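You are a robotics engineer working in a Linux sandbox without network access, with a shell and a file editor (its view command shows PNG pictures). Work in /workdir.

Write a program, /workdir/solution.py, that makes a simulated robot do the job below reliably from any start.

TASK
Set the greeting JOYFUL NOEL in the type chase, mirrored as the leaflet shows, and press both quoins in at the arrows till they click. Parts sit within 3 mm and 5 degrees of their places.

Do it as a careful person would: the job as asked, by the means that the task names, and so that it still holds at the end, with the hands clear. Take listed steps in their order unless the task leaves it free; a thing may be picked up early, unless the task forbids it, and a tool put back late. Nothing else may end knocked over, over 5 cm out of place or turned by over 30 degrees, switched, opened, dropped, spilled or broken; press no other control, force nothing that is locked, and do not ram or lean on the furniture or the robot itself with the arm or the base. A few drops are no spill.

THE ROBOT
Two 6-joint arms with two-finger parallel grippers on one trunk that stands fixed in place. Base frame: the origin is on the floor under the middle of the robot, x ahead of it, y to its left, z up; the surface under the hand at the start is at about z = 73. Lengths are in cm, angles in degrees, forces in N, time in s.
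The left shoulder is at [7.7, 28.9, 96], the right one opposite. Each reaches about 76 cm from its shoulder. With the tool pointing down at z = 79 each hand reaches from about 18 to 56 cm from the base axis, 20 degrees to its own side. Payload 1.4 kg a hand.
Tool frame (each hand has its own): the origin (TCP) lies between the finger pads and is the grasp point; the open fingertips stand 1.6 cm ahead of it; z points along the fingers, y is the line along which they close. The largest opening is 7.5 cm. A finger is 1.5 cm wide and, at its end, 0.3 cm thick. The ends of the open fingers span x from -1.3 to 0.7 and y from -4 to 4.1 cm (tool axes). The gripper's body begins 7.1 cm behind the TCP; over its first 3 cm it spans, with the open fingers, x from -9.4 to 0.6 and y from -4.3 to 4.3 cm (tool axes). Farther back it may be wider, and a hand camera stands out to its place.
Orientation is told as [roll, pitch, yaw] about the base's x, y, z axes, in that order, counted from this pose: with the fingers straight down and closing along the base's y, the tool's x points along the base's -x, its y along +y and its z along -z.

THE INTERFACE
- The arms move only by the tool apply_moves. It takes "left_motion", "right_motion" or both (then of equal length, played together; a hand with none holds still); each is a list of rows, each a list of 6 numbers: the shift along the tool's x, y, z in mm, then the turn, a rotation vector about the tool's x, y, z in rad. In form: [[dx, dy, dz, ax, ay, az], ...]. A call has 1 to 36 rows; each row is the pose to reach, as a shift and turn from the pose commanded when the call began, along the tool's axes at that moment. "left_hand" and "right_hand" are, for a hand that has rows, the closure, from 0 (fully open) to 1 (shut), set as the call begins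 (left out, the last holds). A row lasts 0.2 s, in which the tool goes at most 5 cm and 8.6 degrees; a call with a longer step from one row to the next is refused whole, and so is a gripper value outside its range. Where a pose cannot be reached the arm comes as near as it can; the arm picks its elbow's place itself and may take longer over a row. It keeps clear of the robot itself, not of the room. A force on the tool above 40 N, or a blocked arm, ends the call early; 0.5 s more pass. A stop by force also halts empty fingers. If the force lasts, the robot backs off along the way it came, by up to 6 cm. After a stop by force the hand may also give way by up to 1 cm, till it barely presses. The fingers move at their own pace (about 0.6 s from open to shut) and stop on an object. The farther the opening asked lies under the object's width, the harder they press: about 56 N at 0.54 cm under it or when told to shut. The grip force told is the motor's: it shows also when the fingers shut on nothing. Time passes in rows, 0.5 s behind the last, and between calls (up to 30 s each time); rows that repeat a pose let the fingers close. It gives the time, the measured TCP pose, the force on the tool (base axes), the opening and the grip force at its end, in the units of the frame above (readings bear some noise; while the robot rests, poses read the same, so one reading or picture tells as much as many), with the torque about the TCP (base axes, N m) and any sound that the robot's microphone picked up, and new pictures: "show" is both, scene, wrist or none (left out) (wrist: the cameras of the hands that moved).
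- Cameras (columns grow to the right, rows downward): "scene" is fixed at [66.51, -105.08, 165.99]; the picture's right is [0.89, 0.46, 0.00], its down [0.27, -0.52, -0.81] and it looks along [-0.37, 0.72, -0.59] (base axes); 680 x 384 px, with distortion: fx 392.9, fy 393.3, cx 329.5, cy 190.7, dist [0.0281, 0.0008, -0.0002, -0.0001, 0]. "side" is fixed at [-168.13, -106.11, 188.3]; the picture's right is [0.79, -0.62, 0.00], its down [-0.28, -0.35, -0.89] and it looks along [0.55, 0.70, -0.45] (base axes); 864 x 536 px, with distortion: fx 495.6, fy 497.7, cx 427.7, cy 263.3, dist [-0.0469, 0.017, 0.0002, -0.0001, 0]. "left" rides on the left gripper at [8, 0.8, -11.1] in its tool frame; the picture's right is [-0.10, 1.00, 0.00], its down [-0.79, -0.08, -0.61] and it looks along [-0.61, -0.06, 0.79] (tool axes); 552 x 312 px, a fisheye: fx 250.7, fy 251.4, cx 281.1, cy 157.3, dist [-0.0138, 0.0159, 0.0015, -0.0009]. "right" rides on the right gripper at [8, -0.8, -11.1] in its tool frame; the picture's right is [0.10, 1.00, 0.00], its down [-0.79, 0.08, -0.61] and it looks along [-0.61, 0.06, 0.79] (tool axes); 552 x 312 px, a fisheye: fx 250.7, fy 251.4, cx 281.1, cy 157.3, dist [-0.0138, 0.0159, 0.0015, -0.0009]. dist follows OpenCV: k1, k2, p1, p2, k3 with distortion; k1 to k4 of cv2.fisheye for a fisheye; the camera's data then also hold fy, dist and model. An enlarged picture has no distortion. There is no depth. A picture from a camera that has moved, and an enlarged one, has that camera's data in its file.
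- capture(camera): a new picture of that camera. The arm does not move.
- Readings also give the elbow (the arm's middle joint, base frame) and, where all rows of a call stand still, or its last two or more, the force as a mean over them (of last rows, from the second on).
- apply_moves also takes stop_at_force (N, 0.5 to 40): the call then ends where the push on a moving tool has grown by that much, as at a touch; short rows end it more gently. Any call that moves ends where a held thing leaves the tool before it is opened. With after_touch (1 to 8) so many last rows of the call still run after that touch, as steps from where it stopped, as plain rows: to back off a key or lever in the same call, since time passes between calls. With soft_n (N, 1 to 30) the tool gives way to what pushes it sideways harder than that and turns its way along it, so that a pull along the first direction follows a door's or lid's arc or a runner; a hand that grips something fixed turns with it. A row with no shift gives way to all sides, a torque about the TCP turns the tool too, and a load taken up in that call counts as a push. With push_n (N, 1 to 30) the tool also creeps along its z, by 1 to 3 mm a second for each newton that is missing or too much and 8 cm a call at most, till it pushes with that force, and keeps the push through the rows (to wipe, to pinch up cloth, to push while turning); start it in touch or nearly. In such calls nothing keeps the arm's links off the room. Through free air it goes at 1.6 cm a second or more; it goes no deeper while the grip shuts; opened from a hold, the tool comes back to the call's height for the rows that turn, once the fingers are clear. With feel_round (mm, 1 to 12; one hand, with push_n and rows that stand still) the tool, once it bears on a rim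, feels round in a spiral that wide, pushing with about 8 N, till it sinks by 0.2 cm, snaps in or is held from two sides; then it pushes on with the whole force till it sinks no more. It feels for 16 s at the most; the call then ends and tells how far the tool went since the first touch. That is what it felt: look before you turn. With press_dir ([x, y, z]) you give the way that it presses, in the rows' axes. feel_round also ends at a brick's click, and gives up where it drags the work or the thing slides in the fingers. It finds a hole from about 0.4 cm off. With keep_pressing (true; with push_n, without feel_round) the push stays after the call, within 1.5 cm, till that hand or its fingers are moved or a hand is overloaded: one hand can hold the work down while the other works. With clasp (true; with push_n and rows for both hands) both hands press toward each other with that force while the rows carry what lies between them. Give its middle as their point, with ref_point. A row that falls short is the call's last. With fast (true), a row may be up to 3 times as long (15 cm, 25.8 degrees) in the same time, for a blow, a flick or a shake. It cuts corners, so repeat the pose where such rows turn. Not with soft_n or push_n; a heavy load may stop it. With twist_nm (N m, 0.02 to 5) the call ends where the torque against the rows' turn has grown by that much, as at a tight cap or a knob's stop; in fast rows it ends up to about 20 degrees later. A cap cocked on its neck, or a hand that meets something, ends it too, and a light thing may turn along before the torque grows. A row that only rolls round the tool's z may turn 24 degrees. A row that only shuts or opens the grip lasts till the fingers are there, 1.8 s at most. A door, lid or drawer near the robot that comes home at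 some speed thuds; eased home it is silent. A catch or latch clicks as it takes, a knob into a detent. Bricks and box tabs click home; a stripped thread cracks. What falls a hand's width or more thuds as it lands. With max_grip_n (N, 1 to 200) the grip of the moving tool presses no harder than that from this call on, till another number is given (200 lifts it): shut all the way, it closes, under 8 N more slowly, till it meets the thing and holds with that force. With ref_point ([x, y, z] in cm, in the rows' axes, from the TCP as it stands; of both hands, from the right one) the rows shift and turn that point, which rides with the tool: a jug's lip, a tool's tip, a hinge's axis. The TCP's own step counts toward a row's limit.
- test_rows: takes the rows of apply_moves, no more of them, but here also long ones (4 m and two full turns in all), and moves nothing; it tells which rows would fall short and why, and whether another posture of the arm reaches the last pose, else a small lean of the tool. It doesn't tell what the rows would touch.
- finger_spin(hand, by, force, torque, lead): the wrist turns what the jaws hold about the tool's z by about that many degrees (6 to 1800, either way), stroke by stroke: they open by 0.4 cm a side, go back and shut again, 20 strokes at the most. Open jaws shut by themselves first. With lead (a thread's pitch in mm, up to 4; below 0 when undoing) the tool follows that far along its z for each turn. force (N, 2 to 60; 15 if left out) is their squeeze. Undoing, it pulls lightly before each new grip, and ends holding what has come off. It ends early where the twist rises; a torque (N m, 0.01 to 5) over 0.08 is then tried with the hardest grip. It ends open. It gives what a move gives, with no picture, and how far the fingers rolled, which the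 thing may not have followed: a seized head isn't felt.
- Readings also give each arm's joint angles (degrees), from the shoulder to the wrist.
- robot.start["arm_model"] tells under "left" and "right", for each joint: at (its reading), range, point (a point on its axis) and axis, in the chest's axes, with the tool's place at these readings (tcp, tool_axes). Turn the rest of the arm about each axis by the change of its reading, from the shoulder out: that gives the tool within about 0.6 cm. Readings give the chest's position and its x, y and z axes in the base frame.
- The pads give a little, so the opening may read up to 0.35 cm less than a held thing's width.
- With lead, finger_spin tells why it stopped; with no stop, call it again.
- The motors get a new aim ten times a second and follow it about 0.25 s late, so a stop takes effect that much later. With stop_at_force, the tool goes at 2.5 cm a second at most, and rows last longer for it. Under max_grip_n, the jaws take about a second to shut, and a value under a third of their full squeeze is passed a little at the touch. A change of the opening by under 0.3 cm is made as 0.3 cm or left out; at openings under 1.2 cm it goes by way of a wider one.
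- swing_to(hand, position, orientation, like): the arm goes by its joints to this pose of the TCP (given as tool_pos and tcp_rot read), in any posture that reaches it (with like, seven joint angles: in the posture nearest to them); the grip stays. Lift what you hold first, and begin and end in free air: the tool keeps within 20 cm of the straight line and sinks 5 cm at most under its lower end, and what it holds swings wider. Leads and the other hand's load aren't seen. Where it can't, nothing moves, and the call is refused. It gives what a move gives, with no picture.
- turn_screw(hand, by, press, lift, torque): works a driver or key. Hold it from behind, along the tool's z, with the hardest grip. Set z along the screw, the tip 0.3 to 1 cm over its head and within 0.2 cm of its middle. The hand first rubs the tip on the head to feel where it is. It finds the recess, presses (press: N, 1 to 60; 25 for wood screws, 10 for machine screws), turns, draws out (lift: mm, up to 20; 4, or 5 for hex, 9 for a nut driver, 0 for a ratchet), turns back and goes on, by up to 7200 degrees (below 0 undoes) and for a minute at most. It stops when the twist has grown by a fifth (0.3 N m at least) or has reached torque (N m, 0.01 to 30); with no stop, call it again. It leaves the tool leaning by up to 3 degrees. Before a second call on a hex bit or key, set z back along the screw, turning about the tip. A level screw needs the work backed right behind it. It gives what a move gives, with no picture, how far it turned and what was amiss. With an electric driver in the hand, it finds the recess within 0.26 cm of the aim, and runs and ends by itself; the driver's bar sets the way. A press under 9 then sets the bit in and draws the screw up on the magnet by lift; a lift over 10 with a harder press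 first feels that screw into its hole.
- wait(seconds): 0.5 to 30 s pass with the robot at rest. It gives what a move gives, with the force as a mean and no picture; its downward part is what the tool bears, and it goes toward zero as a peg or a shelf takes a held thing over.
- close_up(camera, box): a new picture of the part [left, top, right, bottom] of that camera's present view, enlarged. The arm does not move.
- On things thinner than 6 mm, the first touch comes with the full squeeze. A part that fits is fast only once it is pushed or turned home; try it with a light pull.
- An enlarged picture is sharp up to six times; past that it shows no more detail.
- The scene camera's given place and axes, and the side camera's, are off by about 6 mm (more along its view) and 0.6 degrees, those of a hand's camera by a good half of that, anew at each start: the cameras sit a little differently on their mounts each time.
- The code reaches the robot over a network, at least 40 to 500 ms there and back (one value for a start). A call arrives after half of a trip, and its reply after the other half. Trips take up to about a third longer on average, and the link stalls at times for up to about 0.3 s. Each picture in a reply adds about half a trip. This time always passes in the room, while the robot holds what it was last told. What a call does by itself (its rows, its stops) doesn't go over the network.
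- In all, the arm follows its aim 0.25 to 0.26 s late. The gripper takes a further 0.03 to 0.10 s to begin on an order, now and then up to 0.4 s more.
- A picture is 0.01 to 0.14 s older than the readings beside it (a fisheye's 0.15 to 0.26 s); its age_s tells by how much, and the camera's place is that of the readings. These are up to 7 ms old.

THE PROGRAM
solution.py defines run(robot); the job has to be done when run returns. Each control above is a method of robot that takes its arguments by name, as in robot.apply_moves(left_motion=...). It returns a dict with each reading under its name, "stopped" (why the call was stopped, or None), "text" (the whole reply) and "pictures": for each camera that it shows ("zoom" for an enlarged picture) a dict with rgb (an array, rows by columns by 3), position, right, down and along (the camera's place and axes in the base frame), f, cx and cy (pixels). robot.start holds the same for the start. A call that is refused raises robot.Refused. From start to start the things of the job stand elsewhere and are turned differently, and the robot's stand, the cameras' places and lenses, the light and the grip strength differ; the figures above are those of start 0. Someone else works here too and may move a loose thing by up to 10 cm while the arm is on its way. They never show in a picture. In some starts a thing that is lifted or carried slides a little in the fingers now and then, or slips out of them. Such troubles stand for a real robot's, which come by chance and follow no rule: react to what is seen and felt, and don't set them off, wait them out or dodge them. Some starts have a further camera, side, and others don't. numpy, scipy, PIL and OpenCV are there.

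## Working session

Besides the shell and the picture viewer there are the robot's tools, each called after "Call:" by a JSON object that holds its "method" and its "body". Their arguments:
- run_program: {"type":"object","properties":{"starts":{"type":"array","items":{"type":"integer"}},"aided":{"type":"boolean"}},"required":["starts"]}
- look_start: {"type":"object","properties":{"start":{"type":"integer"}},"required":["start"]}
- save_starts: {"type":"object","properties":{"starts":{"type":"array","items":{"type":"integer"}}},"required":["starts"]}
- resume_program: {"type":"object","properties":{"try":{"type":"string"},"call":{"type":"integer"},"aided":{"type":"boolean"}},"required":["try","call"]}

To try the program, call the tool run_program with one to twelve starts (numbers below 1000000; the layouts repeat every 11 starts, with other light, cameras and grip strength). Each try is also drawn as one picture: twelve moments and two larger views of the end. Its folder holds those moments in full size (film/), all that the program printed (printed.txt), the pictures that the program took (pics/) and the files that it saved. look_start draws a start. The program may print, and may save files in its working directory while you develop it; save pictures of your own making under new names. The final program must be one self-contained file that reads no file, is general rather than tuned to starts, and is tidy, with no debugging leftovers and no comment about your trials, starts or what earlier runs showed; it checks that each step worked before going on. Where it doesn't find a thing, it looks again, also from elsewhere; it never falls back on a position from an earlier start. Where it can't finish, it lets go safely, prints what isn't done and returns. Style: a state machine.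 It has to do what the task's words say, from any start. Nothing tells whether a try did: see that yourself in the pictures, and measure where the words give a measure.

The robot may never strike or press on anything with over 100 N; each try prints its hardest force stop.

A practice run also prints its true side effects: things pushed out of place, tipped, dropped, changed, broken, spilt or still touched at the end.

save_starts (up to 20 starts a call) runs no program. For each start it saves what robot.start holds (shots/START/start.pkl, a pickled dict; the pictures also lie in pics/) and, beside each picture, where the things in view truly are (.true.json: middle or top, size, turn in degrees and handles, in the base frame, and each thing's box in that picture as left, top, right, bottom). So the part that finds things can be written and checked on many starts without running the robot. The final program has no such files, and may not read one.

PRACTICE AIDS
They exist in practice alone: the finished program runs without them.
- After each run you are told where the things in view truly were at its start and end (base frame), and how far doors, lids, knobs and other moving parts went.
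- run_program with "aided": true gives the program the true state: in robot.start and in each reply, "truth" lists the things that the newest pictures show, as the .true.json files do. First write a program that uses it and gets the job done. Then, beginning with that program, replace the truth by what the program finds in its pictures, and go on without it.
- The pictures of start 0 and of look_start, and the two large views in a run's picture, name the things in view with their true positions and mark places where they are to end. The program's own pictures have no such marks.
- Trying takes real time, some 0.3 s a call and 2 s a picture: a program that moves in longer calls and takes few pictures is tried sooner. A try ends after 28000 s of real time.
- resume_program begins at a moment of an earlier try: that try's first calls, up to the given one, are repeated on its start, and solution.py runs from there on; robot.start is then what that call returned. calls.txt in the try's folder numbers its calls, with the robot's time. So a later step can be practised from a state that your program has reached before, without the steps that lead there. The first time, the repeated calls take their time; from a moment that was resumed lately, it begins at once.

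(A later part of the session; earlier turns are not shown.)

```bash
cd /workdir; cat src/a_geom.py src/b_shapes.py
```

```text
"""Sets JOYFUL NOEL, mirrored, in the type chase and locks both rows with the quoins.

Lengths are in cm and angles in radians. Poses are 4x4 matrices. Unless said otherwise they are
in the work frame: origin at the middle of the chase on the slab, x from the near row to the far
row, y away from the arrows, z up. A part's frame lies at the middle of its body, with x across
it, y towards the top of its letter and z towards its printing face.
"""
import contextlib
import itertools
from collections import Counter, namedtuple

import cv2
import numpy as np
from scipy.cluster.hierarchy import fclusterdata
from scipy.spatial import ConvexHull
from scipy.spatial.transform import Rotation

# ------------------------------------------------------------------------------------ geometry

DEG = np.pi / 180
X, Y, Z = 0, 1, 2
UP = np.array([0.0, 0.0, 1.0])


def shift(*offset):
    """The pose(s) of a pure translation, given as three numbers or as an array of vectors."""
    offset = np.asarray(offset if len(offset) == 3 else offset[0], float)
    T = np.tile(np.eye(4), offset.shape[:-1] + (1, 1))
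    T[..., :3, 3] = offset
    return T


def turn(axis, angle):
    """The pose(s) of a pure rotation about a coordinate axis."""
    angle = np.asarray(angle, float)
    T = np.tile(np.eye(4), angle.shape + (1, 1))
    i, j = (axis + 1) % 3, (axis + 2) % 3
    T[..., i, i] = T[..., j, j] = np.cos(angle)
    T[..., j, i] = np.sin(angle)
    T[..., i, j] = -np.sin(angle)
    return T


def frame(R, p=(0, 0, 0)):
    T = np.tile(np.eye(4), np.shape(R)[:-2] + (1, 1))
    T[..., :3, :3] = R
    T[..., :3, 3] = p
    return T


def inv(T):
    R = np.swapaxes(T[..., :3, :3], -1, -2)
    return frame(R, -(R @ T[..., :3, 3:])[..., 0])


def carry(T, points):
    """Points of a frame, or of many frames, in the frame's parent."""
    points = np.asarray(points, float)
    if points.ndim == 1:
        return T[..., :3, :3] @ points + T[..., :3, 3]
    return points @ np.swapaxes(T[..., :3, :3], -1, -2) + T[..., None, :3, 3]


def from_step(step):
    """The pose(s) of a step: a translation and a rotation vector."""
    step = np.asarray(step, float)
    return frame(Rotation.from_rotvec(step[..., 3:]).as_matrix(), step[..., :3])


def to_step(T):
    return np.concatenate([T[..., :3, 3], Rotation.from_matrix(T[..., :3, :3]).as_rotvec()], -1)


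def adjoint(T):
    """Takes a small step in a frame to the same step in the frame's parent."""
    R, A = T[:3, :3], np.zeros((6, 6))
    A[:3, :3] = A[3:, 3:] = R
    A[:3, 3:] = np.cross(T[:3, 3], R.T).T
    return A


def distance(A, B):
    """How far two poses are apart: a length and an angle."""
    step = to_step(inv(A) @ B)
    return np.linalg.norm(step[..., :3], axis=-1), np.linalg.norm(step[..., 3:], axis=-1)


def unit(v):
    return v / (np.linalg.norm(v, axis=-1, keepdims=True) + 1e-12)


def grid(*axes):
    return np.array(list(itertools.product(*axes)), float)


def stiffness_of(sigmas):
    return np.diag(1 / np.asarray(sigmas, float) ** 2)


# ---------------------------------------------------------------------------------- kinematics

UPPER_ARM, FOREARM, FOREARM_BEND, WRIST = 26.4, np.hypot(24.5, 6.0), np.arctan2(6.0, 24.5), 7.38
SHOULDER, FLANGE_TO_TCP = 2.0, np.array([4.4, 0.0, 16.65])
AXES = (Z, Y, Y, Y, X, Z)
LINKS = shift([(SHOULDER, 0, 0), (0, 0, UPPER_ARM), (-6.0, 0, 24.5), (0, 0, WRIST), (0, 0, 0),
               FLANGE_TO_TCP])
JOINT_LOW = np.array([-100, -40, 31, -75, -78, -108]) * DEG
JOINT_HIGH = np.array([100, 105, 150, 78, 78, 108]) * DEG
JOINT_SPRING = np.array([80, 80, 80, 10, 10, 10.0])                    # N m / rad
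JOINT_FRICTION = np.array([0.11, 0.4, 0.12, 0.13, 0.12, 0.09]) * DEG   # lag behind the command
DOWNWARD = turn(Y, np.pi)
BODY_FRONT = 11.0
HAND_CORNERS = [(x, y * side, z) for x, y, z in ((10.4, 2.2, -12.1), (-8.7, 6, -4.6), (0.7, 6, -4.6))
                for side in (1, -1)]


def forward(q):
    """The TCP's pose(s) in the frame of the arm's first joint."""
    T = np.eye(4)
    for k, axis in enumerate(AXES):
        T = T @ turn(axis, q[..., k]) @ LINKS[k]
    return T


def inverse(T):
    """Joint angles for TCP pose(s); a pose beyond reach gets a fully stretched elbow."""
    R = T[..., :3, :3]
    wrist = T[..., :3, 3] - R @ FLANGE_TO_TCP
    swing = np.arctan2(wrist[..., 1], wrist[..., 0])
    c, s, z = np.cos(swing), np.sin(swing), R[..., 2]
    lean = -np.arcsin(np.clip(z[..., 1] * c - z[..., 0] * s, -1, 1))
    pitch = np.arctan2(z[..., 0] * c + z[..., 1] * s, z[..., 2]) % (2 * np.pi)
    out = np.hypot(wrist[..., 0], wrist[..., 1]) - SHOULDER - WRIST * np.sin(pitch)
    rise = wrist[..., 2] - WRIST * np.cos(pitch)
    cosine = (out ** 2 + rise ** 2 - UPPER_ARM ** 2 - FOREARM ** 2) / (2 * UPPER_ARM * FOREARM)
    bend = np.arccos(np.clip(cosine, -1, 1))
    shoulder = np.arctan2(out, rise) - np.arctan2(FOREARM * np.sin(bend),
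                                                  UPPER_ARM + FOREARM * np.cos(bend))
    elbow = bend + FOREARM_BEND
    lean_axis = np.stack([np.cos(pitch) * c, np.cos(pitch) * s, -np.sin(pitch)], -1)
    roll = np.arctan2(-(lean_axis * R[..., 1]).sum(-1), (lean_axis * R[..., 0]).sum(-1))
    return np.stack([swing, shoulder, elbow, pitch - shoulder - elbow, lean, roll], -1)


def joint_room(q):
    """How far the arm is from its nearest limit, below zero out of reach. The robot's body is a
    limit too; a centimetre from it counts as four degrees."""
    ahead = carry(forward(q), HAND_CORNERS)[..., X].min(-1) - BODY_FRONT
    return np.minimum(np.minimum(q - JOINT_LOW, JOINT_HIGH - q).min(-1), 4 * DEG * ahead)


def tool_jacobian(q):
    """The TCP's step in its own frame for each joint's motion."""
    return np.array([to_step(inv(forward(q)) @ forward(q + 1e-4 * e)) / 1e-4 for e in np.eye(6)]).T


def blend(q, doubt, tcp):
    """The joint angles that best fit both these rough ones and a reading of the TCP's pose."""
    J = tool_jacobian(q)
    weighted = J.T @ stiffness_of([0.01] * 3 + [0.05 * DEG] * 3)
    return q + np.linalg.solve(weighted @ J + np.eye(6) / doubt ** 2, weighted @ to_step(inv(forward(q)) @ tcp))


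def tool_attitude(yaw, pitch):
    """Fingers down, pitched so that they point away from the camera's side, then yawed."""
    return turn(Z, yaw) @ turn(Y, -np.asarray(pitch)) @ DOWNWARD


# -------------------------------------------------------------------------------------- shapes


class Solid:
    """A convex body. Each edge holds its two ends and the normals of its two faces."""

    def __init__(self, corners):
        self.corners = np.array(corners, float)
        hull = ConvexHull(self.corners)
        planes = hull.equations
        distinct = np.unique(planes.round(4) + 0.0, axis=0, return_index=True)[1]
        self.normals, self.offsets = planes[distinct, :3], -planes[distinct, 3]
        self.edges = np.array([
            [*self.corners[np.delete(hull.simplices[f], k)], planes[f, :3], planes[g, :3]]
            for f, around in enumerate(hull.neighbors) for k, g in enumerate(around)
            if g > f and planes[f, :3] @ planes[g, :3] < 0.9999])
        low, high = self.corners.min(0), self.corners.max(0)
        self.middle, self.half = (low + high) / 2, (high - low) / 2

    def hides(self, eye, points, grow):
        """Which of the points the body, grown on all sides, hides from the eye."""
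        slope = (points - eye) @ self.normals.T
        reach = (self.offsets + grow - self.normals @ eye) / np.where(slope == 0, 1e-12, slope)
        enter = np.where(slope < 0, reach, 0).max(1, initial=0)
        return enter < np.where(slope >= 0, reach, 1).min(1, initial=1)


def cuboid(xs, ys, zs):
    return Solid(grid(xs, ys, zs))


def prism(section, ys):
    """A section in x and z, drawn out along y."""
    return Solid([(x, y, z) for x, z in section for y in ys])


def tapered(*corners):
    """A body with a rectangular section at the height of each of these corners."""
    return Solid([corner * sides for corner in corners for sides in grid((1, -1), (1, -1), (1,))])


def outline_edges(outline, height):
    """Edges of a flat figure that lies to the left of its outline."""
    a = np.c_[outline, np.full(len(outline), height)]
    b = np.roll(a, -1, axis=0)
    return np.stack([a, b, np.tile(UP, (len(a), 1)), 1e-3 * unit(np.cross(b - a, UP)) - UP], 1)


def arc(y, radius, start, end):
    return [(radius * np.cos(a), y + radius * np.sin(a)) for a in np.linspace(start, end, 7) * DEG]


def letter_outlines():
    """The raised figures as they stand on the blocks, that is mirrored."""
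    w, h, stroke = 0.98, 1.51, 0.53
    i, k, c = w - stroke, h - stroke, h - w
    stem_top = [(w, h), (-w, h), (-w, k), (i, k)]
    foot = [(i, -k), (-w, -k), (-w, -h), (w, -h)]
    half_n = [(w, -h), (w, h), (i, h), (-i, -0.3), (-i, h)]
    bowl, inner_bowl = arc(-c, w, 180, 360), arc(-c, i, 360, 180)

    def crossbar(y):
        return [(i, y + stroke / 2), (-0.66, y + stroke / 2), (-0.66, y - stroke / 2),
                (i, y - stroke / 2)]

    return {
        "L": [[(w, h), (i, h)] + foot],
        "E": [stem_top + crossbar(0.0) + foot],
        "F": [stem_top + crossbar(0.095) + [(i, -h), (w, -h)]],
        "U": [bowl + [(w, h), (i, h)] + inner_bowl + [(-i, h), (-w, h)]],
        "J": [bowl + [(w, -0.27), (i, -0.27)] + inner_bowl + [(-i, h), (-w, h)]],
        "O": [bowl + arc(c, w, 0, 180), inner_bowl + arc(c, i, 180, 0)],
        "Y": [[(w, h), (0.43, h), (0, 0.61), (-0.43, h), (-w, h), (-0.265, -0.05), (-0.265, -h),
               (0.265, -h), (0.265, -0.05)]],
        "N": [half_n + [(-x, -y) for x, y in half_n]],
        "star": [[(r * np.cos(a), r * np.sin(a))
                  for r, a in zip([1.15, 0.53] * 5, np.arange(90, 450, 36) * DEG)]],
    }


def ornament_outline():
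    """The rule's figure: a line through five diamonds."""
    line, diamond, side = 0.1, 0.45, []
    for y in np.arange(-2, 3) * 3.0:
        side += [(line, y - diamond + line), (diamond, y), (line, y + diamond - line)]
    side = [(line, -8.0)] + side + [(line, 8.0)]
    return [side + [(-x, -y) for x, y in side]]


class Shape:
    """A kind of thing: its solids, its edges (inked ones marked) and its printed figure."""

    def __init__(self, name, solids, edges=None, outlines=(), two_way=False):
        self.name, self.solids, self.two_way = name, solids, two_way
        self.half = solids[0].half
        self.corners = solids[0].corners
        self.edges = solids[0].edges if edges is None else edges
        self.inked = np.zeros(len(self.edges), bool)
        self.printed = bool(outlines)
        if outlines:
            self.add_figure(outlines)
        self.hull = Solid(grid(*np.c_[-self.half, self.half + UP * RELIEF * self.printed]))

    def add_figure(self, outlines):
        top = self.half[2] + RELIEF
        figure = np.concatenate([outline_edges(o, top) for o in outlines])
        self.edges = np.concatenate([self.edges, figure])
        self.inked = np.r_[self.inked, np.ones(len(figure), bool)]
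        spots = grid(*[np.linspace(-h, h, 2 * int(h / 0.2) + 1) for h in self.half[:2]])
        depth = np.array([[cv2.pointPolygonTest(np.float32(o), tuple(p), True) for p in spots]
                          for o in outlines])
        depth = np.minimum(depth[0], -depth[1]) if len(outlines) > 1 else depth[0]
        spots = np.c_[spots, np.full(len(spots), top)]
        self.ink_spots, self.bare_spots = spots[depth > 0.07], spots[depth < -0.1]
        self.ink_middle = spots[depth > 0].mean(0)
        self.ink_area = sum(cv2.contourArea(np.float32(o), oriented=True) for o in outlines)


RELIEF = 0.3
BLOCK = tapered((1.2, 1.8, -1.0), (1.3, 1.9, -0.87), (1.3, 1.9, 1.0))
LETTERS = {name: Shape(name, [BLOCK], outlines=outlines, two_way=name in "ON")
           for name, outlines in letter_outlines().items()}
RULE = Shape("rule", [cuboid((-0.6, 0.6), (-8.6, 8.6), (-1, 1))], outlines=ornament_outline(),
             two_way=True)
QUOIN = Shape("quoin", [tapered((0.4, 1.72, -1.25), (0.8, 1.9, -0.45), (0.8, 1.9, 1.16), (0.72, 1.82, 1.25))],
              two_way=True)

CHASE_HALF, CHASE_TOP, CHASE_FLOOR = np.array([7.07, 10.3]), 1.6, 0.55
ROW_X, ROW_END = 3.66, 8.69
ARROWS = [[(x, -8.95), (x - 0.72, -10.05), (x + 0.72, -10.05)] for x in (ROW_X, -ROW_X)]


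def chase_shape():
    def bar(a, b, length):
        low, high, bevel = min(a, b), max(a, b), 0.12
        section = [(x, z) for x in (low, high) for z in (CHASE_FLOOR, CHASE_TOP - bevel)]
        return prism(section + [(low + bevel, CHASE_TOP), (high - bevel, CHASE_TOP)],
                     (-length, length))

    bars = []
    for side in (1, -1):
        end = bar(side * ROW_END, side * CHASE_HALF[Y], CHASE_HALF[X])
        bars += [Solid(end.corners[:, [Y, X, Z]]), bar(side * 5.61, side * CHASE_HALF[X], ROW_END),
                 bar(side * 0.64, side * 1.71, ROW_END)]
    edges = np.concatenate([b.edges for b in bars])
    edges = edges[(np.linalg.norm(edges[:, 0] - edges[:, 1], axis=1) > 5) & (edges[:, 0, Z] > 1)]
    arrows = [outline_edges(a, CHASE_TOP + 0.03) for a in ARROWS]
    return Shape("chase", bars, np.concatenate([edges] + arrows))


CHASE = chase_shape()
CHASE_BLOCK = Shape("chase", [cuboid(*np.outer(CHASE_HALF, (-1, 1)), (0.1, CHASE_TOP - 0.05))])
CHASE_BED = cuboid(*np.outer(CHASE_HALF, (-1, 1)), (0, CHASE_FLOOR))
CLEATS = [cuboid((-8.1, -7.1), (-2.6, 2.6), (0, 0.9)), cuboid((7.1, 8.1), (-2.6, 2.6), (0, 0.9)),
          cuboid((-2.6, 2.6), (-11.3, -10.3), (0, 0.9)), cuboid((-2.6, 2.6), (10.3, 11.3), (0, 0.9))]
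TABLE_TOP = -0.9
SLAB = cuboid((-14.7, 41), (-32, 32), (TABLE_TOP, 0))
TABLE = cuboid((-42, 30), (-70, 70), (-10, TABLE_TOP))
LEAFLET = cuboid((0, 12), (-21, 21), (-6, 32))
LEAFLET_POSE = shift(15.2, 0, 0) @ turn(Y, 25 * DEG)

Slot = namedtuple("Slot", "shape pose row")


def forme():
    """The places of the parts, in the order in which the leaflet sets them."""
    def row(x, names):
        slots, y = [], ROW_END
        for shape in [LETTERS[n] for n in names] + [QUOIN]:
            middle = y - shape.half[X] if shape is not QUOIN else -ROW_END + shape.half[X] + 0.08
            pose = shift(x, middle, CHASE_FLOOR + shape.half[Z]) @ turn(Z, -90 * DEG)
            slots.append(Slot(shape, pose, "far" if x > 0 else "near"))
            y -= 2 * shape.half[X]
        return slots

    rule = Slot(RULE, shift(0, 0, CHASE_FLOOR + RULE.half[Z]), "middle")
    return row(ROW_X, "LUFYOJ") + [rule] + row(-ROW_X, ["star", *"LEON", "star"])


FORME = forme()

# The hand, in the TCP's frame. A finger's profile: z, the x of its slanted side, its thickness.
MAX_OPENING = 7.5
FINGER_BACK = 0.65
FINGER = np.array([(1.6, -0.55, 0.25), (-1.0, -3.1, 0.62), (-3.1, -5.1, 1.5), (-4.6, -8.7, 2.2),
                   (-7.1, -9.4, 2.2)])
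TIP = np.array([0.05, 0.0, 1.6])
PALM = cuboid((-9.4, 0.8), (-4.5, 4.5), (-10, -6))
FINGER_SOLIDS = {side: [Solid([(x, side * y, z) for z, front, thick in FINGER[k:k + 2]
                               for x in (FINGER_BACK, front) for y in (0, thick)])
                        for k in range(len(FINGER) - 1)] for side in (1, -1)}
HAND_BULK = [((x, y, z), 0.7) for x, z in ((9.1, -10.3), (10.4, -12.1), (7.2, -11.7)) for y in (-2.2, 0, 2.2)]
HAND_BULK += [((x, y, z), 0.7) for x in (-9.4, -6, -3, 0.7) for y in (-4.5, -2, 0, 2, 4.5) for z in (-7.1, -10)]
HAND_BULK += [((4, 0, -13), 2.5), ((-4.4, 0, -16.6), 5.0), ((-4.4, 0, -22), 5.0)]
```

```bash
cd /workdir; cat src/d_arm.py src/e_bench.py
```

```text
# ---------------------------------------------------------------------------------------- arms

WIDE_BOX = [141, 0, 421, 240]
FISHEYE_SIZE = np.array([552, 312])
Sight = namedtuple("Sight", "q tcp information")


class ArmModel:
    """Where an arm truly is for its read joint angles, learnt from its camera's views of the
    chase: the place of its base, small errors in each link, its sag and its encoders' gains."""

    LINK_DOUBT = np.array([[0.2] * 3 + [4 * DEG if k == axis else 0.5 * DEG for k in (X, Y, Z)]
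                           for axis in AXES])
    DOUBT = np.r_[30, 30, 1.5, 0.5 * DEG, 0.5 * DEG, 20 * DEG, LINK_DOUBT.ravel(), [2 * DEG] * 4, [0.01] * 6]

    def __init__(self, base):
        self.base, self.errors, self.sights = base, np.zeros(len(self.DOUBT)), []

    def pose(self, q, errors=None):
        errors = self.errors if errors is None else errors
        links = from_step(errors[..., :42].reshape(-1, 6)).reshape(errors.shape[:-1] + (7, 4, 4))
        slopes = np.cumsum(q[..., 1:4], -1) - (0, FOREARM_BEND, 0)
        loads = np.cumsum((np.sin(slopes) * (0.8, 0.47, 0.08))[..., ::-1], -1)[..., ::-1]
        q = q + errors[..., 46:] * (q - (JOINT_LOW + JOINT_HIGH) / 2)
        q[..., 1:4] += errors[..., 42:45] * loads
        q[..., 4] += errors[..., 45] * 0.06 * np.sin(q[..., 4])
        T = self.base @ links[..., 0, :, :]
        for k, axis in enumerate(AXES):
            T = T @ turn(axis, q[..., k]) @ (links[..., k + 1, :, :] @ LINKS[k])
        return T

    def root(self):
        return self.base @ from_step(self.errors[:6])

    def joints(self, T, rounds=4):
        """The read joint angles at which the TCP truly has the pose(s)."""
        nominal = inv(self.root()) @ T
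        for _ in range(rounds):
            q = inverse(nominal)
            nominal = forward(q) @ inv(self.pose(q)) @ T
        return inverse(nominal)

    def learn(self, q, tcp, information):
        """Takes in a TCP pose that was measured against the chase."""
        spread = 30 * np.linalg.inv(information + 1e-3 * np.eye(6)) + np.diag([0.02] * 3 + [1e-3] * 3) ** 2
        self.sights.append(Sight(q, tcp, np.linalg.inv(spread)))
        qs, tcps, weights = map(np.array, zip(*self.sights))
        nudges = np.r_[np.zeros((1, len(self.DOUBT))), 1e-5 * np.eye(len(self.DOUBT))]
        for tolerance in (1e6, 1e3, 100, 30, 30):
            seen = self.pose(qs[:, None], self.errors + nudges) @ inv(tcps)[:, None]
            steps = to_step(seen.reshape(-1, 4, 4)).reshape(len(qs), -1, 6)
            misses, J = steps[:, 0], (steps[:, 1:] - steps[:, :1]) / 1e-5
            misfit = np.einsum("ni,nij,nj->n", misses, weights, misses)
            trust = 1 / (1 + misfit / tolerance) ** 2 if len(qs) > 3 else np.ones(len(qs))
            pulls = J @ weights * trust[:, None, None]
            self.errors = self.errors - np.linalg.solve(
                np.einsum("nai,nbi->ab", pulls, J) + stiffness_of(self.DOUBT),
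                np.einsum("nai,ni->a", pulls, misses) + self.errors / self.DOUBT ** 2)


class Interrupted(Exception):
    """The robot ended a motion early."""


def camera_pose(picture):
    axes = np.array([picture[key] for key in ("right", "down", "along")]).T
    return frame(Rotation.from_matrix(axes).as_matrix(), picture["position"])


class Arm:
    """One arm with its gripper and camera. Its joints trail their aim by friction, so q is what
    they read and aim is what they were told."""

    def __init__(self, robot, name, work):
        self.robot, self.name, self.side = robot, name, 1 if name == "left" else -1
        self.shoulder = shift(robot.start["chest position"]) @ shift(6, 30 * self.side, 0)
        self.model = ArmModel(inv(work) @ self.shoulder)
        self.clicks = 0
        self.read(robot.start)
        self.aim, self.droop, self.shunned = self.q, np.zeros(6), []
        self.lens = robot.start["pictures"][name]
        self.read_mount = inv(self.shoulder @ forward(self.q)) @ camera_pose(self.lens)
        self.mount = self.read_mount

    @property
    def tcp(self):
        return self.model.pose(self.q)

    def read(self, reply):
        turned = Rotation.from_euler("xyz", reply[self.name + "_tcp_rot"], degrees=True)
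        tcp = inv(self.shoulder) @ frame(turned.as_matrix(), reply[self.name + "_tool_pos"]) @ DOWNWARD
        q = inverse(tcp)
        q[1:4] = np.array(reply[self.name + "_joint angles"])[[1, 3, 4]] * DEG
        self.q, self.opening = blend(q, 0.04 * DEG, tcp), reply[self.name + "_grip_width"]
        self.reply = reply
        self.listen(reply)

    def listen(self, reply):
        heard = [line for line in reply.get("text", "").splitlines() if line.startswith("heard")]
        self.clicks += any(sound in line for line in heard for sound in ("snap", "click"))

    def anchor(self, rise=0.0):
        """Gives the arm an absolute aim at, or just above, where it is."""
        aim = inverse(shift(0, 0, rise) @ forward(self.q))
        tcp = self.shoulder @ forward(aim) @ inv(DOWNWARD)
        angles = Rotation.from_matrix(tcp[:3, :3]).as_euler("xyz", degrees=True)
        try:
            self.read(self.robot.swing_to(hand=self.name, position=tcp[:3, 3].tolist(),
                                          orientation=angles.tolist()))
            self.aim = aim
        except self.robot.Refused:
            self.aim = self.q

    def send(self, aims, opening=None):
        """Plays the joint aims as rows, one each 0.2 s."""
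        hand = {} if opening is None else {self.name + "_hand": float(np.clip(1 - opening / MAX_OPENING, 0, 1))}
        for first in range(0, len(aims), 36):
            part = np.clip(aims[first:first + 36], JOINT_LOW - 1.5 * DEG, JOINT_HIGH + 2.5 * DEG)
            rows = to_step(inv(forward(self.aim)) @ forward(part)) * (10, 10, 10, 1, 1, 1)
            try:
                self.read(self.robot.apply_moves(**{self.name + "_motion": rows.tolist()}, **hand))
                trouble = self.reply["stopped"] or "out of reach" in self.reply["text"]
            except self.robot.Refused as refusal:
                trouble = refusal
            if trouble:
                self.anchor()
                raise Interrupted(trouble)
            self.aim = part[-1]

    def aims_along(self, waypoints, pace):
        """Aims that take the joints through the waypoints, leading each by its friction."""
        aims, q, aim = [], self.q, self.aim
        for goal in waypoints:
            lead = np.where(np.abs(goal - q) > 0.03 * DEG, np.sign(goal - q) * JOINT_FRICTION,
                            np.clip(aim - q - self.droop, -JOINT_FRICTION, JOINT_FRICTION))
            line = forward(np.linspace(aim, goal + lead + self.droop, 9))
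            length, angle = distance(line[:-1], line[1:])
            count = int(8 * max(length.max() / pace, angle.max() / min(5 * pace, 7.5) / DEG)) + 1
            aims += list(np.linspace(aim, goal + lead + self.droop, count + 1)[1:])
            q, aim = goal, aims[-1]
        return aims

    def move(self, waypoints, pace=4.0, opening=None, pause=1):
        aims = self.aims_along(waypoints, pace)
        self.send(aims + aims[-1:] * pause, opening)

    def slide(self, *poses, pace=1.0):
        self.move(self.line(*poses), pace)

    def line(self, *poses):
        """Waypoints on straight lines from the TCP through the poses."""
        start, points = self.tcp, []
        for goal in poses:
            step = to_step(inv(start) @ goal)
            count = int(np.linalg.norm(step[:3]) / 1.5) + 1
            points += [start @ from_step(step * k / count) for k in range(1, count + 1)]
            start = goal
        qs = self.model.joints(np.array(points))
        if joint_room(qs).min() < -8 * DEG:
            raise Interrupted("out of reach")
        return list(qs)

    def settle(self, goal, tolerance=0.25, opening=None):
        """Goes to the pose through free air, making up for the joints' droop if it falls short."""
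        for _ in range(4):
            waypoints = self.line(goal)
            self.move(waypoints, 1.0, opening)
            if np.linalg.norm((self.tcp - goal)[:3, 3] * (1, 1, 0.7)) < tolerance:
                break
            self.droop = np.clip(self.droop + 0.4 * (waypoints[-1] - self.q), -1.5 * DEG, 1.5 * DEG)

    def grip(self, opening):
        self.send([self.aim] * (2 + int(abs(opening - self.opening) / 2)), opening)

    def ramp(self, aim):
        """Shifts the aim gently, to build up a push or to take it back."""
        self.send(list(np.linspace(self.aim, aim, 9)[1:]) + [aim])

    def pushing(self, q, force):
        """The aim at which the TCP, held at q, pushes with that force (work frame, N)."""
        wrench = np.r_[np.asarray(force, float) @ self.model.pose(q)[:3, :3] / 100, 0, 0, 0]
        torque = wrench @ tool_jacobian(q)
        return q + torque / JOINT_SPRING + np.clip(torque / JOINT_SPRING, -JOINT_FRICTION, JOINT_FRICTION)

    def box_around(self, point, half):
        """The part of the camera's view, that many pixels to each side of a point in the TCP's frame."""
        seen = carry(inv(self.mount), point)
        angle = np.arctan2(np.hypot(*seen[:2]), seen[Z])
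        middle = unit(seen[:2]) * angle * self.lens["f"] + (self.lens["cx"], self.lens["cy"])
        middle = np.clip(middle, half, FISHEYE_SIZE - half)
        return [int(v) for v in np.r_[middle - half, middle + half]]

    def picture(self, box):
        """An enlarged picture. Pictures are older than the readings, so the arm first has to rest."""
        for _ in range(4):
            before = self.q
            self.read(self.robot.wait(seconds=0.5))
            if distance(forward(before), forward(self.q))[0] < 0.3:
                break
        reply = self.robot.close_up(camera=self.name, box=box)
        picture = reply["pictures"]["zoom"]
        self.listen(reply)
        self.q = blend(self.q, 0.1 * DEG, inv(self.shoulder) @ camera_pose(picture) @ inv(self.read_mount))
        return picture

    def look(self, box=WIDE_BOX):
        picture = self.picture(box)
        return View(picture, self.tcp @ self.mount, moved(inv(self.mount), hand_bodies(self.opening)))

    def learn(self, view, chase):
        """Improves the arm's model by a fit of the chase in the newest view, and the view by it."""
        self.model.learn(self.q, inv(chase.pose) @ view.eye @ inv(self.mount), chase.information)
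        view.eye = self.tcp @ self.mount

# ----------------------------------------------------------------------------------- the bench

BARS = [Body(solid, np.eye(4)) for solid in CHASE.solids]
FURNITURE = BARS + [Body(solid, np.eye(4)) for solid in CLEATS] + [Body(LEAFLET, LEAFLET_POSE)]
FIXTURES = FURNITURE + [Body(solid, np.eye(4)) for solid in (TABLE, SLAB, CHASE_BED)]
ROBOT_BASE = cuboid((-25, BODY_FRONT - 2), (-75, 75), (-18, -9))


class Part:
    def __init__(self, shape, pose, certainty, legible=True):
        self.shape, self.pose, self.certainty, self.legible = shape, pose, certainty, legible
        self.slot, self.inspected, self.failures = None, False, 0

    @property
    def doubtful(self):
        return self.shape is QUOIN or self.certainty < 0.6 or not self.legible

    def gap(self, point):
        return gaps(np.array([point]), [Body(self.shape.hull, self.pose)])[0]


class Bench:
    """The parts that have been seen and are not in a hand."""

    def __init__(self):
        self.parts = []

    def loose(self, shape=None):
        return [part for part in self.parts if part.slot is None and shape in (None, part.shape)]

    def missing(self):
        return Counter(slot.shape for slot in FORME) - Counter(part.shape for part in self.parts)

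    def remove(self, part):
        self.parts = [other for other in self.parts if other is not part]

    def bodies(self, without=None):
        return [Body(part.shape.hull, part.pose) for part in self.parts if part is not without]

    def obstacles(self, arm, without=None):
        return FIXTURES + [Body(ROBOT_BASE, arm.model.root())] + self.bodies(without)

    def update(self, view, chosen=None):
        """Follows the chosen part and the loose ones that should show in full, and enters new ones."""
        known, fits = [part for part in self.parts if part.slot], []
        for part in self.loose():
            others = self.bodies(part) + BARS
            exposed = part is chosen or exposure(view, part.shape, part.pose, others) > 0.85
            if exposed and scale_at(view, part.pose) > 10:
                fit = track(view, part.shape, part.pose, others)
                if fit.score > GOOD_FIT:
                    fits.append(fit)
                elif fit.score < 0.15:
                    part.certainty *= 0.3
                if fit.score > 0.8 and (part.shape.printed or part.inspected):
                    known.append(part)
        self.parts = [part for part in self.parts if part.slot or part.certainty > 0.12]
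        for fit in fits + find_parts(view, lambda point: all(part.gap(point) > 0.8 for part in known)):
            self.note(view, fit)

    def seek_blank(self, view, shape, middle):
        """Enters a part of that shape where one lies near the middle with its face hidden."""
        fit = find_blank(view, shape, middle, FURNITURE + self.bodies())
        if fit and fit.score > 0.55:
            self.parts.append(Part(shape, fit.pose, 0.3, legible=False))

    def note(self, view, fit):
        """Enters a fit unless a surer one has shown a part in its place."""
        new = Part(fit.shape, fit.pose, credit(fit) * fit.in_view * min(scale_at(view, fit.pose) / 25, 1.5) ** 0.5)
        rivals = [old for old in self.parts if min(old.gap(new.pose[:3, 3]), new.gap(old.pose[:3, 3])) < 0.4]
        if all(old.slot is None and old.certainty < new.certainty for old in rivals):
            same = [old for old in rivals if old.shape is new.shape]
            if same:
                same[0].pose, same[0].certainty, new = new.pose, new.certainty, same[0]
            self.parts = [old for old in self.parts if old not in rivals] + [new]


def gaps(points, bodies):
    """The distance from each point to the nearest body's box, below zero inside it."""
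    least = np.full(points.shape[:-1], 20.0)
    if not least.size:
        return least
    flat = points.reshape(-1, 3)
    low, high = flat.min(0) - 6, flat.max(0) + 6
    for solid, pose in bodies:
        corners = carry(pose, solid.corners)
        if (corners.max(0) > low).all() and (corners.min(0) < high).all():
            beyond = np.abs((flat - carry(pose, solid.middle)) @ pose[:3, :3]) - solid.half
            gap = np.linalg.norm(np.maximum(beyond, 0), axis=1) + np.minimum(beyond.max(1), 0)
            least = np.minimum(least, gap.reshape(least.shape))
    return least


def hand_points(opening):
    """Points on the hand, in the TCP's frame, and the room that each needs round it."""
    points = list(HAND_BULK)
    for z in (1.6, 1.0, 0.3, -0.5, -1.5, -3.1, -4.6):
        front, thick = (np.interp(-z, -FINGER[:, 0], FINGER[:, k]) for k in (1, 2))
        room = 0.1 + 0.05 * (TIP[Z] - z)
        for x in np.linspace(FINGER_BACK, front, 3 if z > 0 else 5):
            points += [((x, side * (opening / 2 + y), z), room) for side in (1, -1) for y in (0, thick)]
    return tuple(map(np.array, zip(*points)))


def shape_points(shape):
    return grid(*[np.linspace(-h, h, 2 + int(h)) for h in shape.half])


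def clearance(tcps, opening, bodies, load=None):
    """The room left round the hand, and round the points that it carries, at each TCP pose."""
    points, room = hand_points(opening)
    if load is not None:
        points, room = np.r_[points, load], np.r_[room, np.zeros(len(load))]
    return (gaps(carry(tcps, points), bodies) - room).min(-1)


def raised(q, height):
    """The joint angles with the hand that much higher, and nearer where its reach needs that."""
    tcp = forward(q)
    inward = -unit(tcp[:3, 3] * (1, 1, 0))
    qs = inverse(shift(UP * height + np.arange(0, 13, 2)[:, None] * inward) @ tcp)
    return np.clip(qs[np.argmax(joint_room(qs) > 0)], JOINT_LOW, JOINT_HIGH)


def route(arm, goal, bodies, opening, load=None):
    """Waypoints from where the arm is to the goal's joint angles that keep clear of the bodies."""
    def room(waypoints):
        qs = np.concatenate([np.linspace(a, b, 2 + int(np.abs(b - a).max() / (2.5 * DEG)))
                             for a, b in zip([arm.q] + waypoints, waypoints)])
        return clearance(arm.model.pose(qs), opening, bodies, load).min()

    need = min(1.2, clearance(arm.model.pose(np.array([arm.q, goal])), opening, bodies, load).min() - 0.1)
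    routes = [[goal]]
    for height in (2, 5, 9, 14):
        ends = [raised(q, height) for q in (arm.q, goal)]
        middle = (ends[0] + ends[1]) / 2
        routes += [[raised((arm.q + goal) / 2, height), goal], ends + [goal],
                   [ends[0], raised(middle, height), ends[1], goal]]
    return next((r for r in routes if room(r) > need), None) or max(routes, key=room)


def viewpoints(arm, target, bodies):
    """Joint angles from which the camera faces the target, each with its line of sight."""
    yaw, pitch, reach = grid(np.arange(0, 360, 15) * DEG, np.arange(-35, 56, 10) * DEG,
                             (18, 21, 24, 28, 32)).T
    attitude, ray = tool_attitude(yaw, pitch), np.array([-np.sin(15 * DEG), 0, np.cos(15 * DEG)])
    sights = carry(attitude, ray) * reach[:, None]
    tcps = shift(target - sights - carry(attitude, arm.mount[:3, 3])) @ attitude
    qs = arm.model.joints(tcps)
    good = (joint_room(qs) > 0) & (unit(sights)[:, Z] < -0.4)
    good[good] = clearance(tcps[good], MAX_OPENING, bodies) > 1.5
    good &= carry(tcps, TIP)[:, Z] > 5
    return qs[good], sights[good]


def viewpoint(arm, target, bodies, bearings=None, slant=25 * DEG, reach=27):
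    """The cost and joint angles of the viewpoint nearest to a view of one of these bearings, that
    slant and that reach."""
    qs, sights = viewpoints(arm, target, bodies)
    if not len(qs):
        return np.inf, None
    if bearings is None:
        off = np.arccos(-unit(sights)[:, Z]) - slant
    else:
        wanted = carry(turn(Z, bearings) @ turn(Y, -slant), -UP)
        off = np.arccos(np.clip(unit(sights) @ wanted.T, -1, 1)).min(1)
    costs = (off / (15 * DEG)) ** 2 + ((np.linalg.norm(sights, axis=1) - reach) / 5) ** 2
    costs += 0.4 * np.abs(qs - arm.q).max(1)
    return costs.min(), qs[costs.argmin()]
```

```bash
cd /workdir; cat src/hooks.py dev/shim.py dev/inject.py; cat dev/pr.py; ls runs/031_start1101 runs/031_start1101/pics | head -60
```

```text
# ---- development hooks
import pickle, time, traceback
np.set_printoptions(linewidth=200, suppress=True, precision=2)
LOG = []
MMD = np.array([10, 10, 10, 57.3, 57.3, 57.3])
JOB = None
def trace(*a):
    with open('trace.txt', 'a') as f: print(*a, file=f)
def _wrap(cls, name, after):
    f = getattr(cls, name)
    def g(self, *a, **k):
        r = f(self, *a, **k); after(self, r, *a, **k); return r
    setattr(cls, name, g)
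def describe(shape, pose):
    return '%s(%.2f,%.2f,%.2f|%.0f t%.0f)' % (shape.name, *pose[:3, 3], np.arctan2(-pose[0, 1], pose[1, 1]) / DEG, np.arccos(np.clip(pose[2, 2], -1, 1)) / DEG)
def att(T):
    return '(%.1f,%.1f,%.1f y%.0f p%.0f r%.0f)' % (*carry(T, TIP), np.degrees(np.arctan2(-T[0, 1], T[1, 1])), np.degrees(np.arctan2(-T[2, 0], -T[2, 2])), np.degrees(np.arcsin(T[2, 1])))
def world_step(A, B):
    return np.r_[B[:3, 3] - A[:3, 3], Rotation.from_matrix(B[:3, :3] @ A[:3, :3].T).as_rotvec()] * MMD
NP = [0]
def _pic(arm, pic, box):
    NP[0] += 1
    ok, jpg = cv2.imencode('.png', pic['rgb'])
    LOG.append(dict(kind='pic', n=NP[0], arm=arm.name, q=arm.q.copy(), png=jpg, pic={k: v for k, v in pic.items() if k != 'rgb'}, opening=arm.opening, eye=arm.tcp @ arm.mount, mount=arm.mount, t=arm.reply['time'], fits=[],
                    parts=[(p.shape.name, p.pose, p.certainty, p.slot is not None) for p in JOB.bench.parts]))
_wrap(Arm, 'picture', _pic)
def lastpic(): return next(e for e in LOG[::-1] if e['kind'] == 'pic')
_send0 = Arm.send
REASON = ['']
_anchor0 = Arm.anchor
def _anchor(arm, *a):
    REASON[0] = ' | '.join(l[:200] for l in arm.reply.get('text', '').splitlines() if not l.startswith(('left_', 'right_', 'chest', 'time'))); _anchor0(arm, *a)
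Arm.anchor = _anchor
def _send(arm, aims, opening=None, **k):
    try: _send0(arm, aims, opening, **k)
    except Interrupted as e:
        trace('   INTERRUPTED', e, 'open', arm.opening, att(arm.tcp), (arm.q / DEG).round(), REASON[0]); raise
    finally:
        LOG.append(dict(kind='move', arm=arm.name, q=arm.q.copy(), aims=np.array(aims), t=arm.reply['time'], state=STATE[0], tcp=arm.tcp, opening=arm.opening, text=arm.reply['text'], force=arm.reply[arm.name + '_force']))
    snd = [l for l in arm.reply['text'].splitlines() if 'heard' in l]
    if snd: trace('   SOUND', snd)
    if STATE[0] in VERBOSE: trace('     move t%.1f n%d' % (arm.reply['time'], len(aims)), att(arm.tcp), 'z%.2f' % carry(arm.tcp, TIP)[2], 'w%.2f' % arm.opening, 'F', arm.reply[arm.name + '_force'], 'lag', (arm.aim - arm.q) / DEG)
Arm.send = _send
VERBOSE = ()
_settle0 = Arm.settle
def _settle(arm, goal, tol=0.25, opening=None):
    n = len(LOG); _settle0(arm, goal, tol, opening)
    if STATE[0] == 'insert' or len(LOG) - n > 2: trace('   settle', len(LOG) - n, world_step(goal, arm.tcp), 'droop', arm.droop / DEG)
Arm.settle = _settle
def _slide(arm, r, *poses, **k):
    if STATE[0] in ('insert', 'put_down') and k.get('pace', 1) < 1: trace('   slide', world_step(poses[-1], arm.tcp), 'part z %.2f' % (arm.tcp @ inv(JOB.hold))[2, 3])
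_wrap(Arm, 'slide', _slide)
def _grip(arm, r, opening): trace('   grip %.2f -> %.2f' % (opening, arm.opening), arm.reply[arm.name + '_grip_force'])
_wrap(Arm, 'grip', _grip)
_learn = Arm.learn
def learn(arm, view, chase):
    before = to_step(chase.pose); eye = inv(chase.pose) @ view.eye; lastpic()['fits'].append(('chase', inv(view.eye) @ chase.pose, chase.score)); _learn(arm, view, chase)
    if STATE[0] not in ('get_ready', 'survey', 'search'): trace('   learn #%d' % NP[0], arm.name[0], 's%.2f v%.2f' % (chase.score, chase.in_view), before * MMD, '->', to_step(view.eye @ inv(eye)) * MMD)
Arm.learn = learn
_track = track
def track(view, shape, guess, *a, **k):
    import sys
    fit = _track(view, shape, guess, *a, **k)
    if sys._getframe(1).f_code.co_name != 'update':
        lastpic()['fits'].append((shape.name, inv(view.eye) @ fit.pose, fit.score)); lastpic()['guess'] = inv(view.eye) @ guess
        trace('   track #%d' % NP[0], shape.name, 's%.2f v%.2f' % (fit.score, fit.in_view), world_step(guess, fit.pose))
    return fit
_fit_held = fit_held
def fit_held(view, shape, seat):
    fit = _fit_held(view, shape, seat)
    lastpic()['fits'].append((shape.name, inv(view.eye) @ fit.pose, fit.score)); lastpic()['guess'] = inv(view.eye) @ seat
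    trace('   held #%d' % NP[0], shape.name, 's%.1f' % fit.score, world_step(seat, fit.pose))
    return fit
def _check(job, pose): trace('   CHECK', job.part.shape.name, world_step(job.slot.pose, pose)[:5], 'lean %.1f' % (lean_of(pose) / DEG))
Job.note_check = _check
STATE = ['']
def _run(job):
    global JOB
    JOB, state = job, job.begin
    t0 = time.time()
    try:
        while state:
            n = STATE[0] = state.__name__
            extra = ''
            if n == 'take': extra = '%s %s %.1f %s open %.1f' % (describe(job.part.shape, job.part.pose), job.pick.arm.name, job.pick.cost, att(job.part.pose @ job.pick.grip), job.pick.opening) + ' SKEW' * int(distance(job.pick.grip, job.pick.hold)[1] > .01)
            if n in ('insert', 'put_down'): extra = '%s %s cost %.1f' % (describe(job.part.shape, job.drop.pose), att(job.drop.pose @ job.hold), job.drop.cost)
            if n in ('inspect', 'lost'): extra = describe(job.part.shape, job.part.pose) + ' %.2f' % job.part.certainty
            if n == 'search': extra = str([s.name for s in job.bench.missing()])
            if n == 'choose' and job.slot is None: extra = ' '.join(describe(p.shape, p.pose) + '%.2f' % p.certainty for p in job.bench.parts)
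            if n != 'choose' or extra: trace(n.upper(), 't%.0f #%d' % (max(a.reply['time'] for a in job.arms), NP[0]), extra)
            try: state = state()
            except Interrupted as e: state = job.recover; trace('   interrupted:', e)
    except Exception:
        trace(traceback.format_exc()); print(traceback.format_exc())
    trace('END real %.0f s, %d pictures, %d moves' % (time.time() - t0, NP[0], len(LOG) - NP[0]))
    pickle.dump(dict(log=LOG, arms={a.name: dict(base=a.model.base, errors=a.model.errors, mount=a.mount, read_mount=a.read_mount, sights=[tuple(s) for s in a.model.sights]) for a in job.arms},
                     parts=[(p.shape.name, p.pose, p.certainty) for p in job.bench.parts]), open('log.pkl', 'wb'))
Job.run = _run
def _way(pl, r, arm, hold, goal): trace('   way', len(r), att(r[0]))
_wrap(Planner, 'way_in', _way)

# ---- development: restore the state of an earlier try (RESUME = run, picture, slots done, first state)
def run(robot):
    robot.start = dict(robot.start, **robot.wait(seconds=0.5))
    robot.start['pictures'] = {n: robot.capture(camera=n)['pictures'][n] for n in ('left', 'right')}
    job = Job(robot)
    D = pickle.load(open('/workdir/runs/' + RESUME[0] + '/log.pkl', 'rb'))
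    e = [e for e in D['log'] if e['kind'] == 'pic' and e['n'] == RESUME[1]][0]
    SH = {'rule': RULE, 'quoin': QUOIN, **LETTERS}
    for a in job.arms:
        d = D['arms'][a.name]
        a.model.base, a.model.errors, a.mount, a.read_mount = d['base'], d['errors'], d['mount'], d['read_mount']
        a.model.sights = [Sight(*s) for s in d['sights']][:25]
        if a.name == e['arm']: job.active = a
    job.unready, job.tour, job.undone = [], [], FORME[RESUME[2]:]
    for name, pose, c, placed in e['parts']:
        p = Part(SH[name], pose, c); job.bench.parts.append(p)
        if placed:
            p.slot = min(FORME, key=lambda s: np.linalg.norm((s.pose - pose)[:3, 3]))
            if p.slot is job.undone[0]: job.part, job.slot = p, p.slot; job.planner.aim(p.slot)
    def begin():
        for a in job.arms: a.anchor()
        return getattr(job, RESUME[3])
    job.begin = begin
    if len(RESUME) > 4: del job.undone[RESUME[4]:]
    job.run()

# ---- development: let go of parts to practise the recovery
_travel0, CARRIES = Job.travel, [0]
def _travel(job, arm, goal, opening=None, load=None):
    if load is not None:
        CARRIES[0] += 1
        share = DROPS.get(CARRIES[0])
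        if share is not None:
            _travel0(job, arm, goal if share == 1 else raised(arm.q + share * (goal - arm.q), 1), opening, load)
            trace('   *** let go', describe(job.part.shape, arm.tcp @ inv(job.hold)))
            arm.grip(min(arm.opening + 1.2, 7.5)); arm.grip(0)
            raise Interrupted('test')
    _travel0(job, arm, goal, opening, load)
Job.travel = _travel
exec(open('/workdir/dev/lib.py').read())
def att(T): return 'y%.0f p%.0f r%.0f' % (np.degrees(np.arctan2(-T[0, 1], T[1, 1])), np.degrees(np.arctan2(-T[2, 0], -T[2, 2])), np.degrees(np.arcsin(T[2, 1])))
for r in sorted(sum([glob.glob(f'runs/{a}*') for a in sys.argv[1:]],[])):
    L=[e for e in logof(r)['log'] if e['kind']=='move']
    for st,g in itertools.groupby(L,key=lambda e:e['state']):
        g=list(g)
        if st=='press' and max(e['force'][2] for e in g)>9:
            k=next(i for i,e in enumerate(g) if e['force'][2]>8); tip=lambda e:carry(e['tcp'],TIP)
            print(r[5:],'%.0f'%g[0]['t'],g[k]['arm'][0],att(g[k]['tcp']),tip(g[k-2]),tip(g[k-1]),tip(g[k]),tip(g[-2]),[e['force'] for e in g if 'heard' in e['text']])
runs/031_start1101:
calls.txt
film
film.png
log.pkl
pics
printed.txt
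solution.py
trace.txt

runs/031_start1101/pics:
138_zoom.json
138_zoom.png
140_left.json
140_left.png
141_right.json
141_right.png
148_zoom.json
148_zoom.png
160_zoom.json
160_zoom.png
165_zoom.json
165_zoom.png
173_zoom.json
173_zoom.png
175_zoom.json
175_zoom.png
189_zoom.json
189_zoom.png
194_zoom.json
194_zoom.png
207_zoom.json
207_zoom.png
216_zoom.json
216_zoom.png
220_zoom.json
220_zoom.png
```

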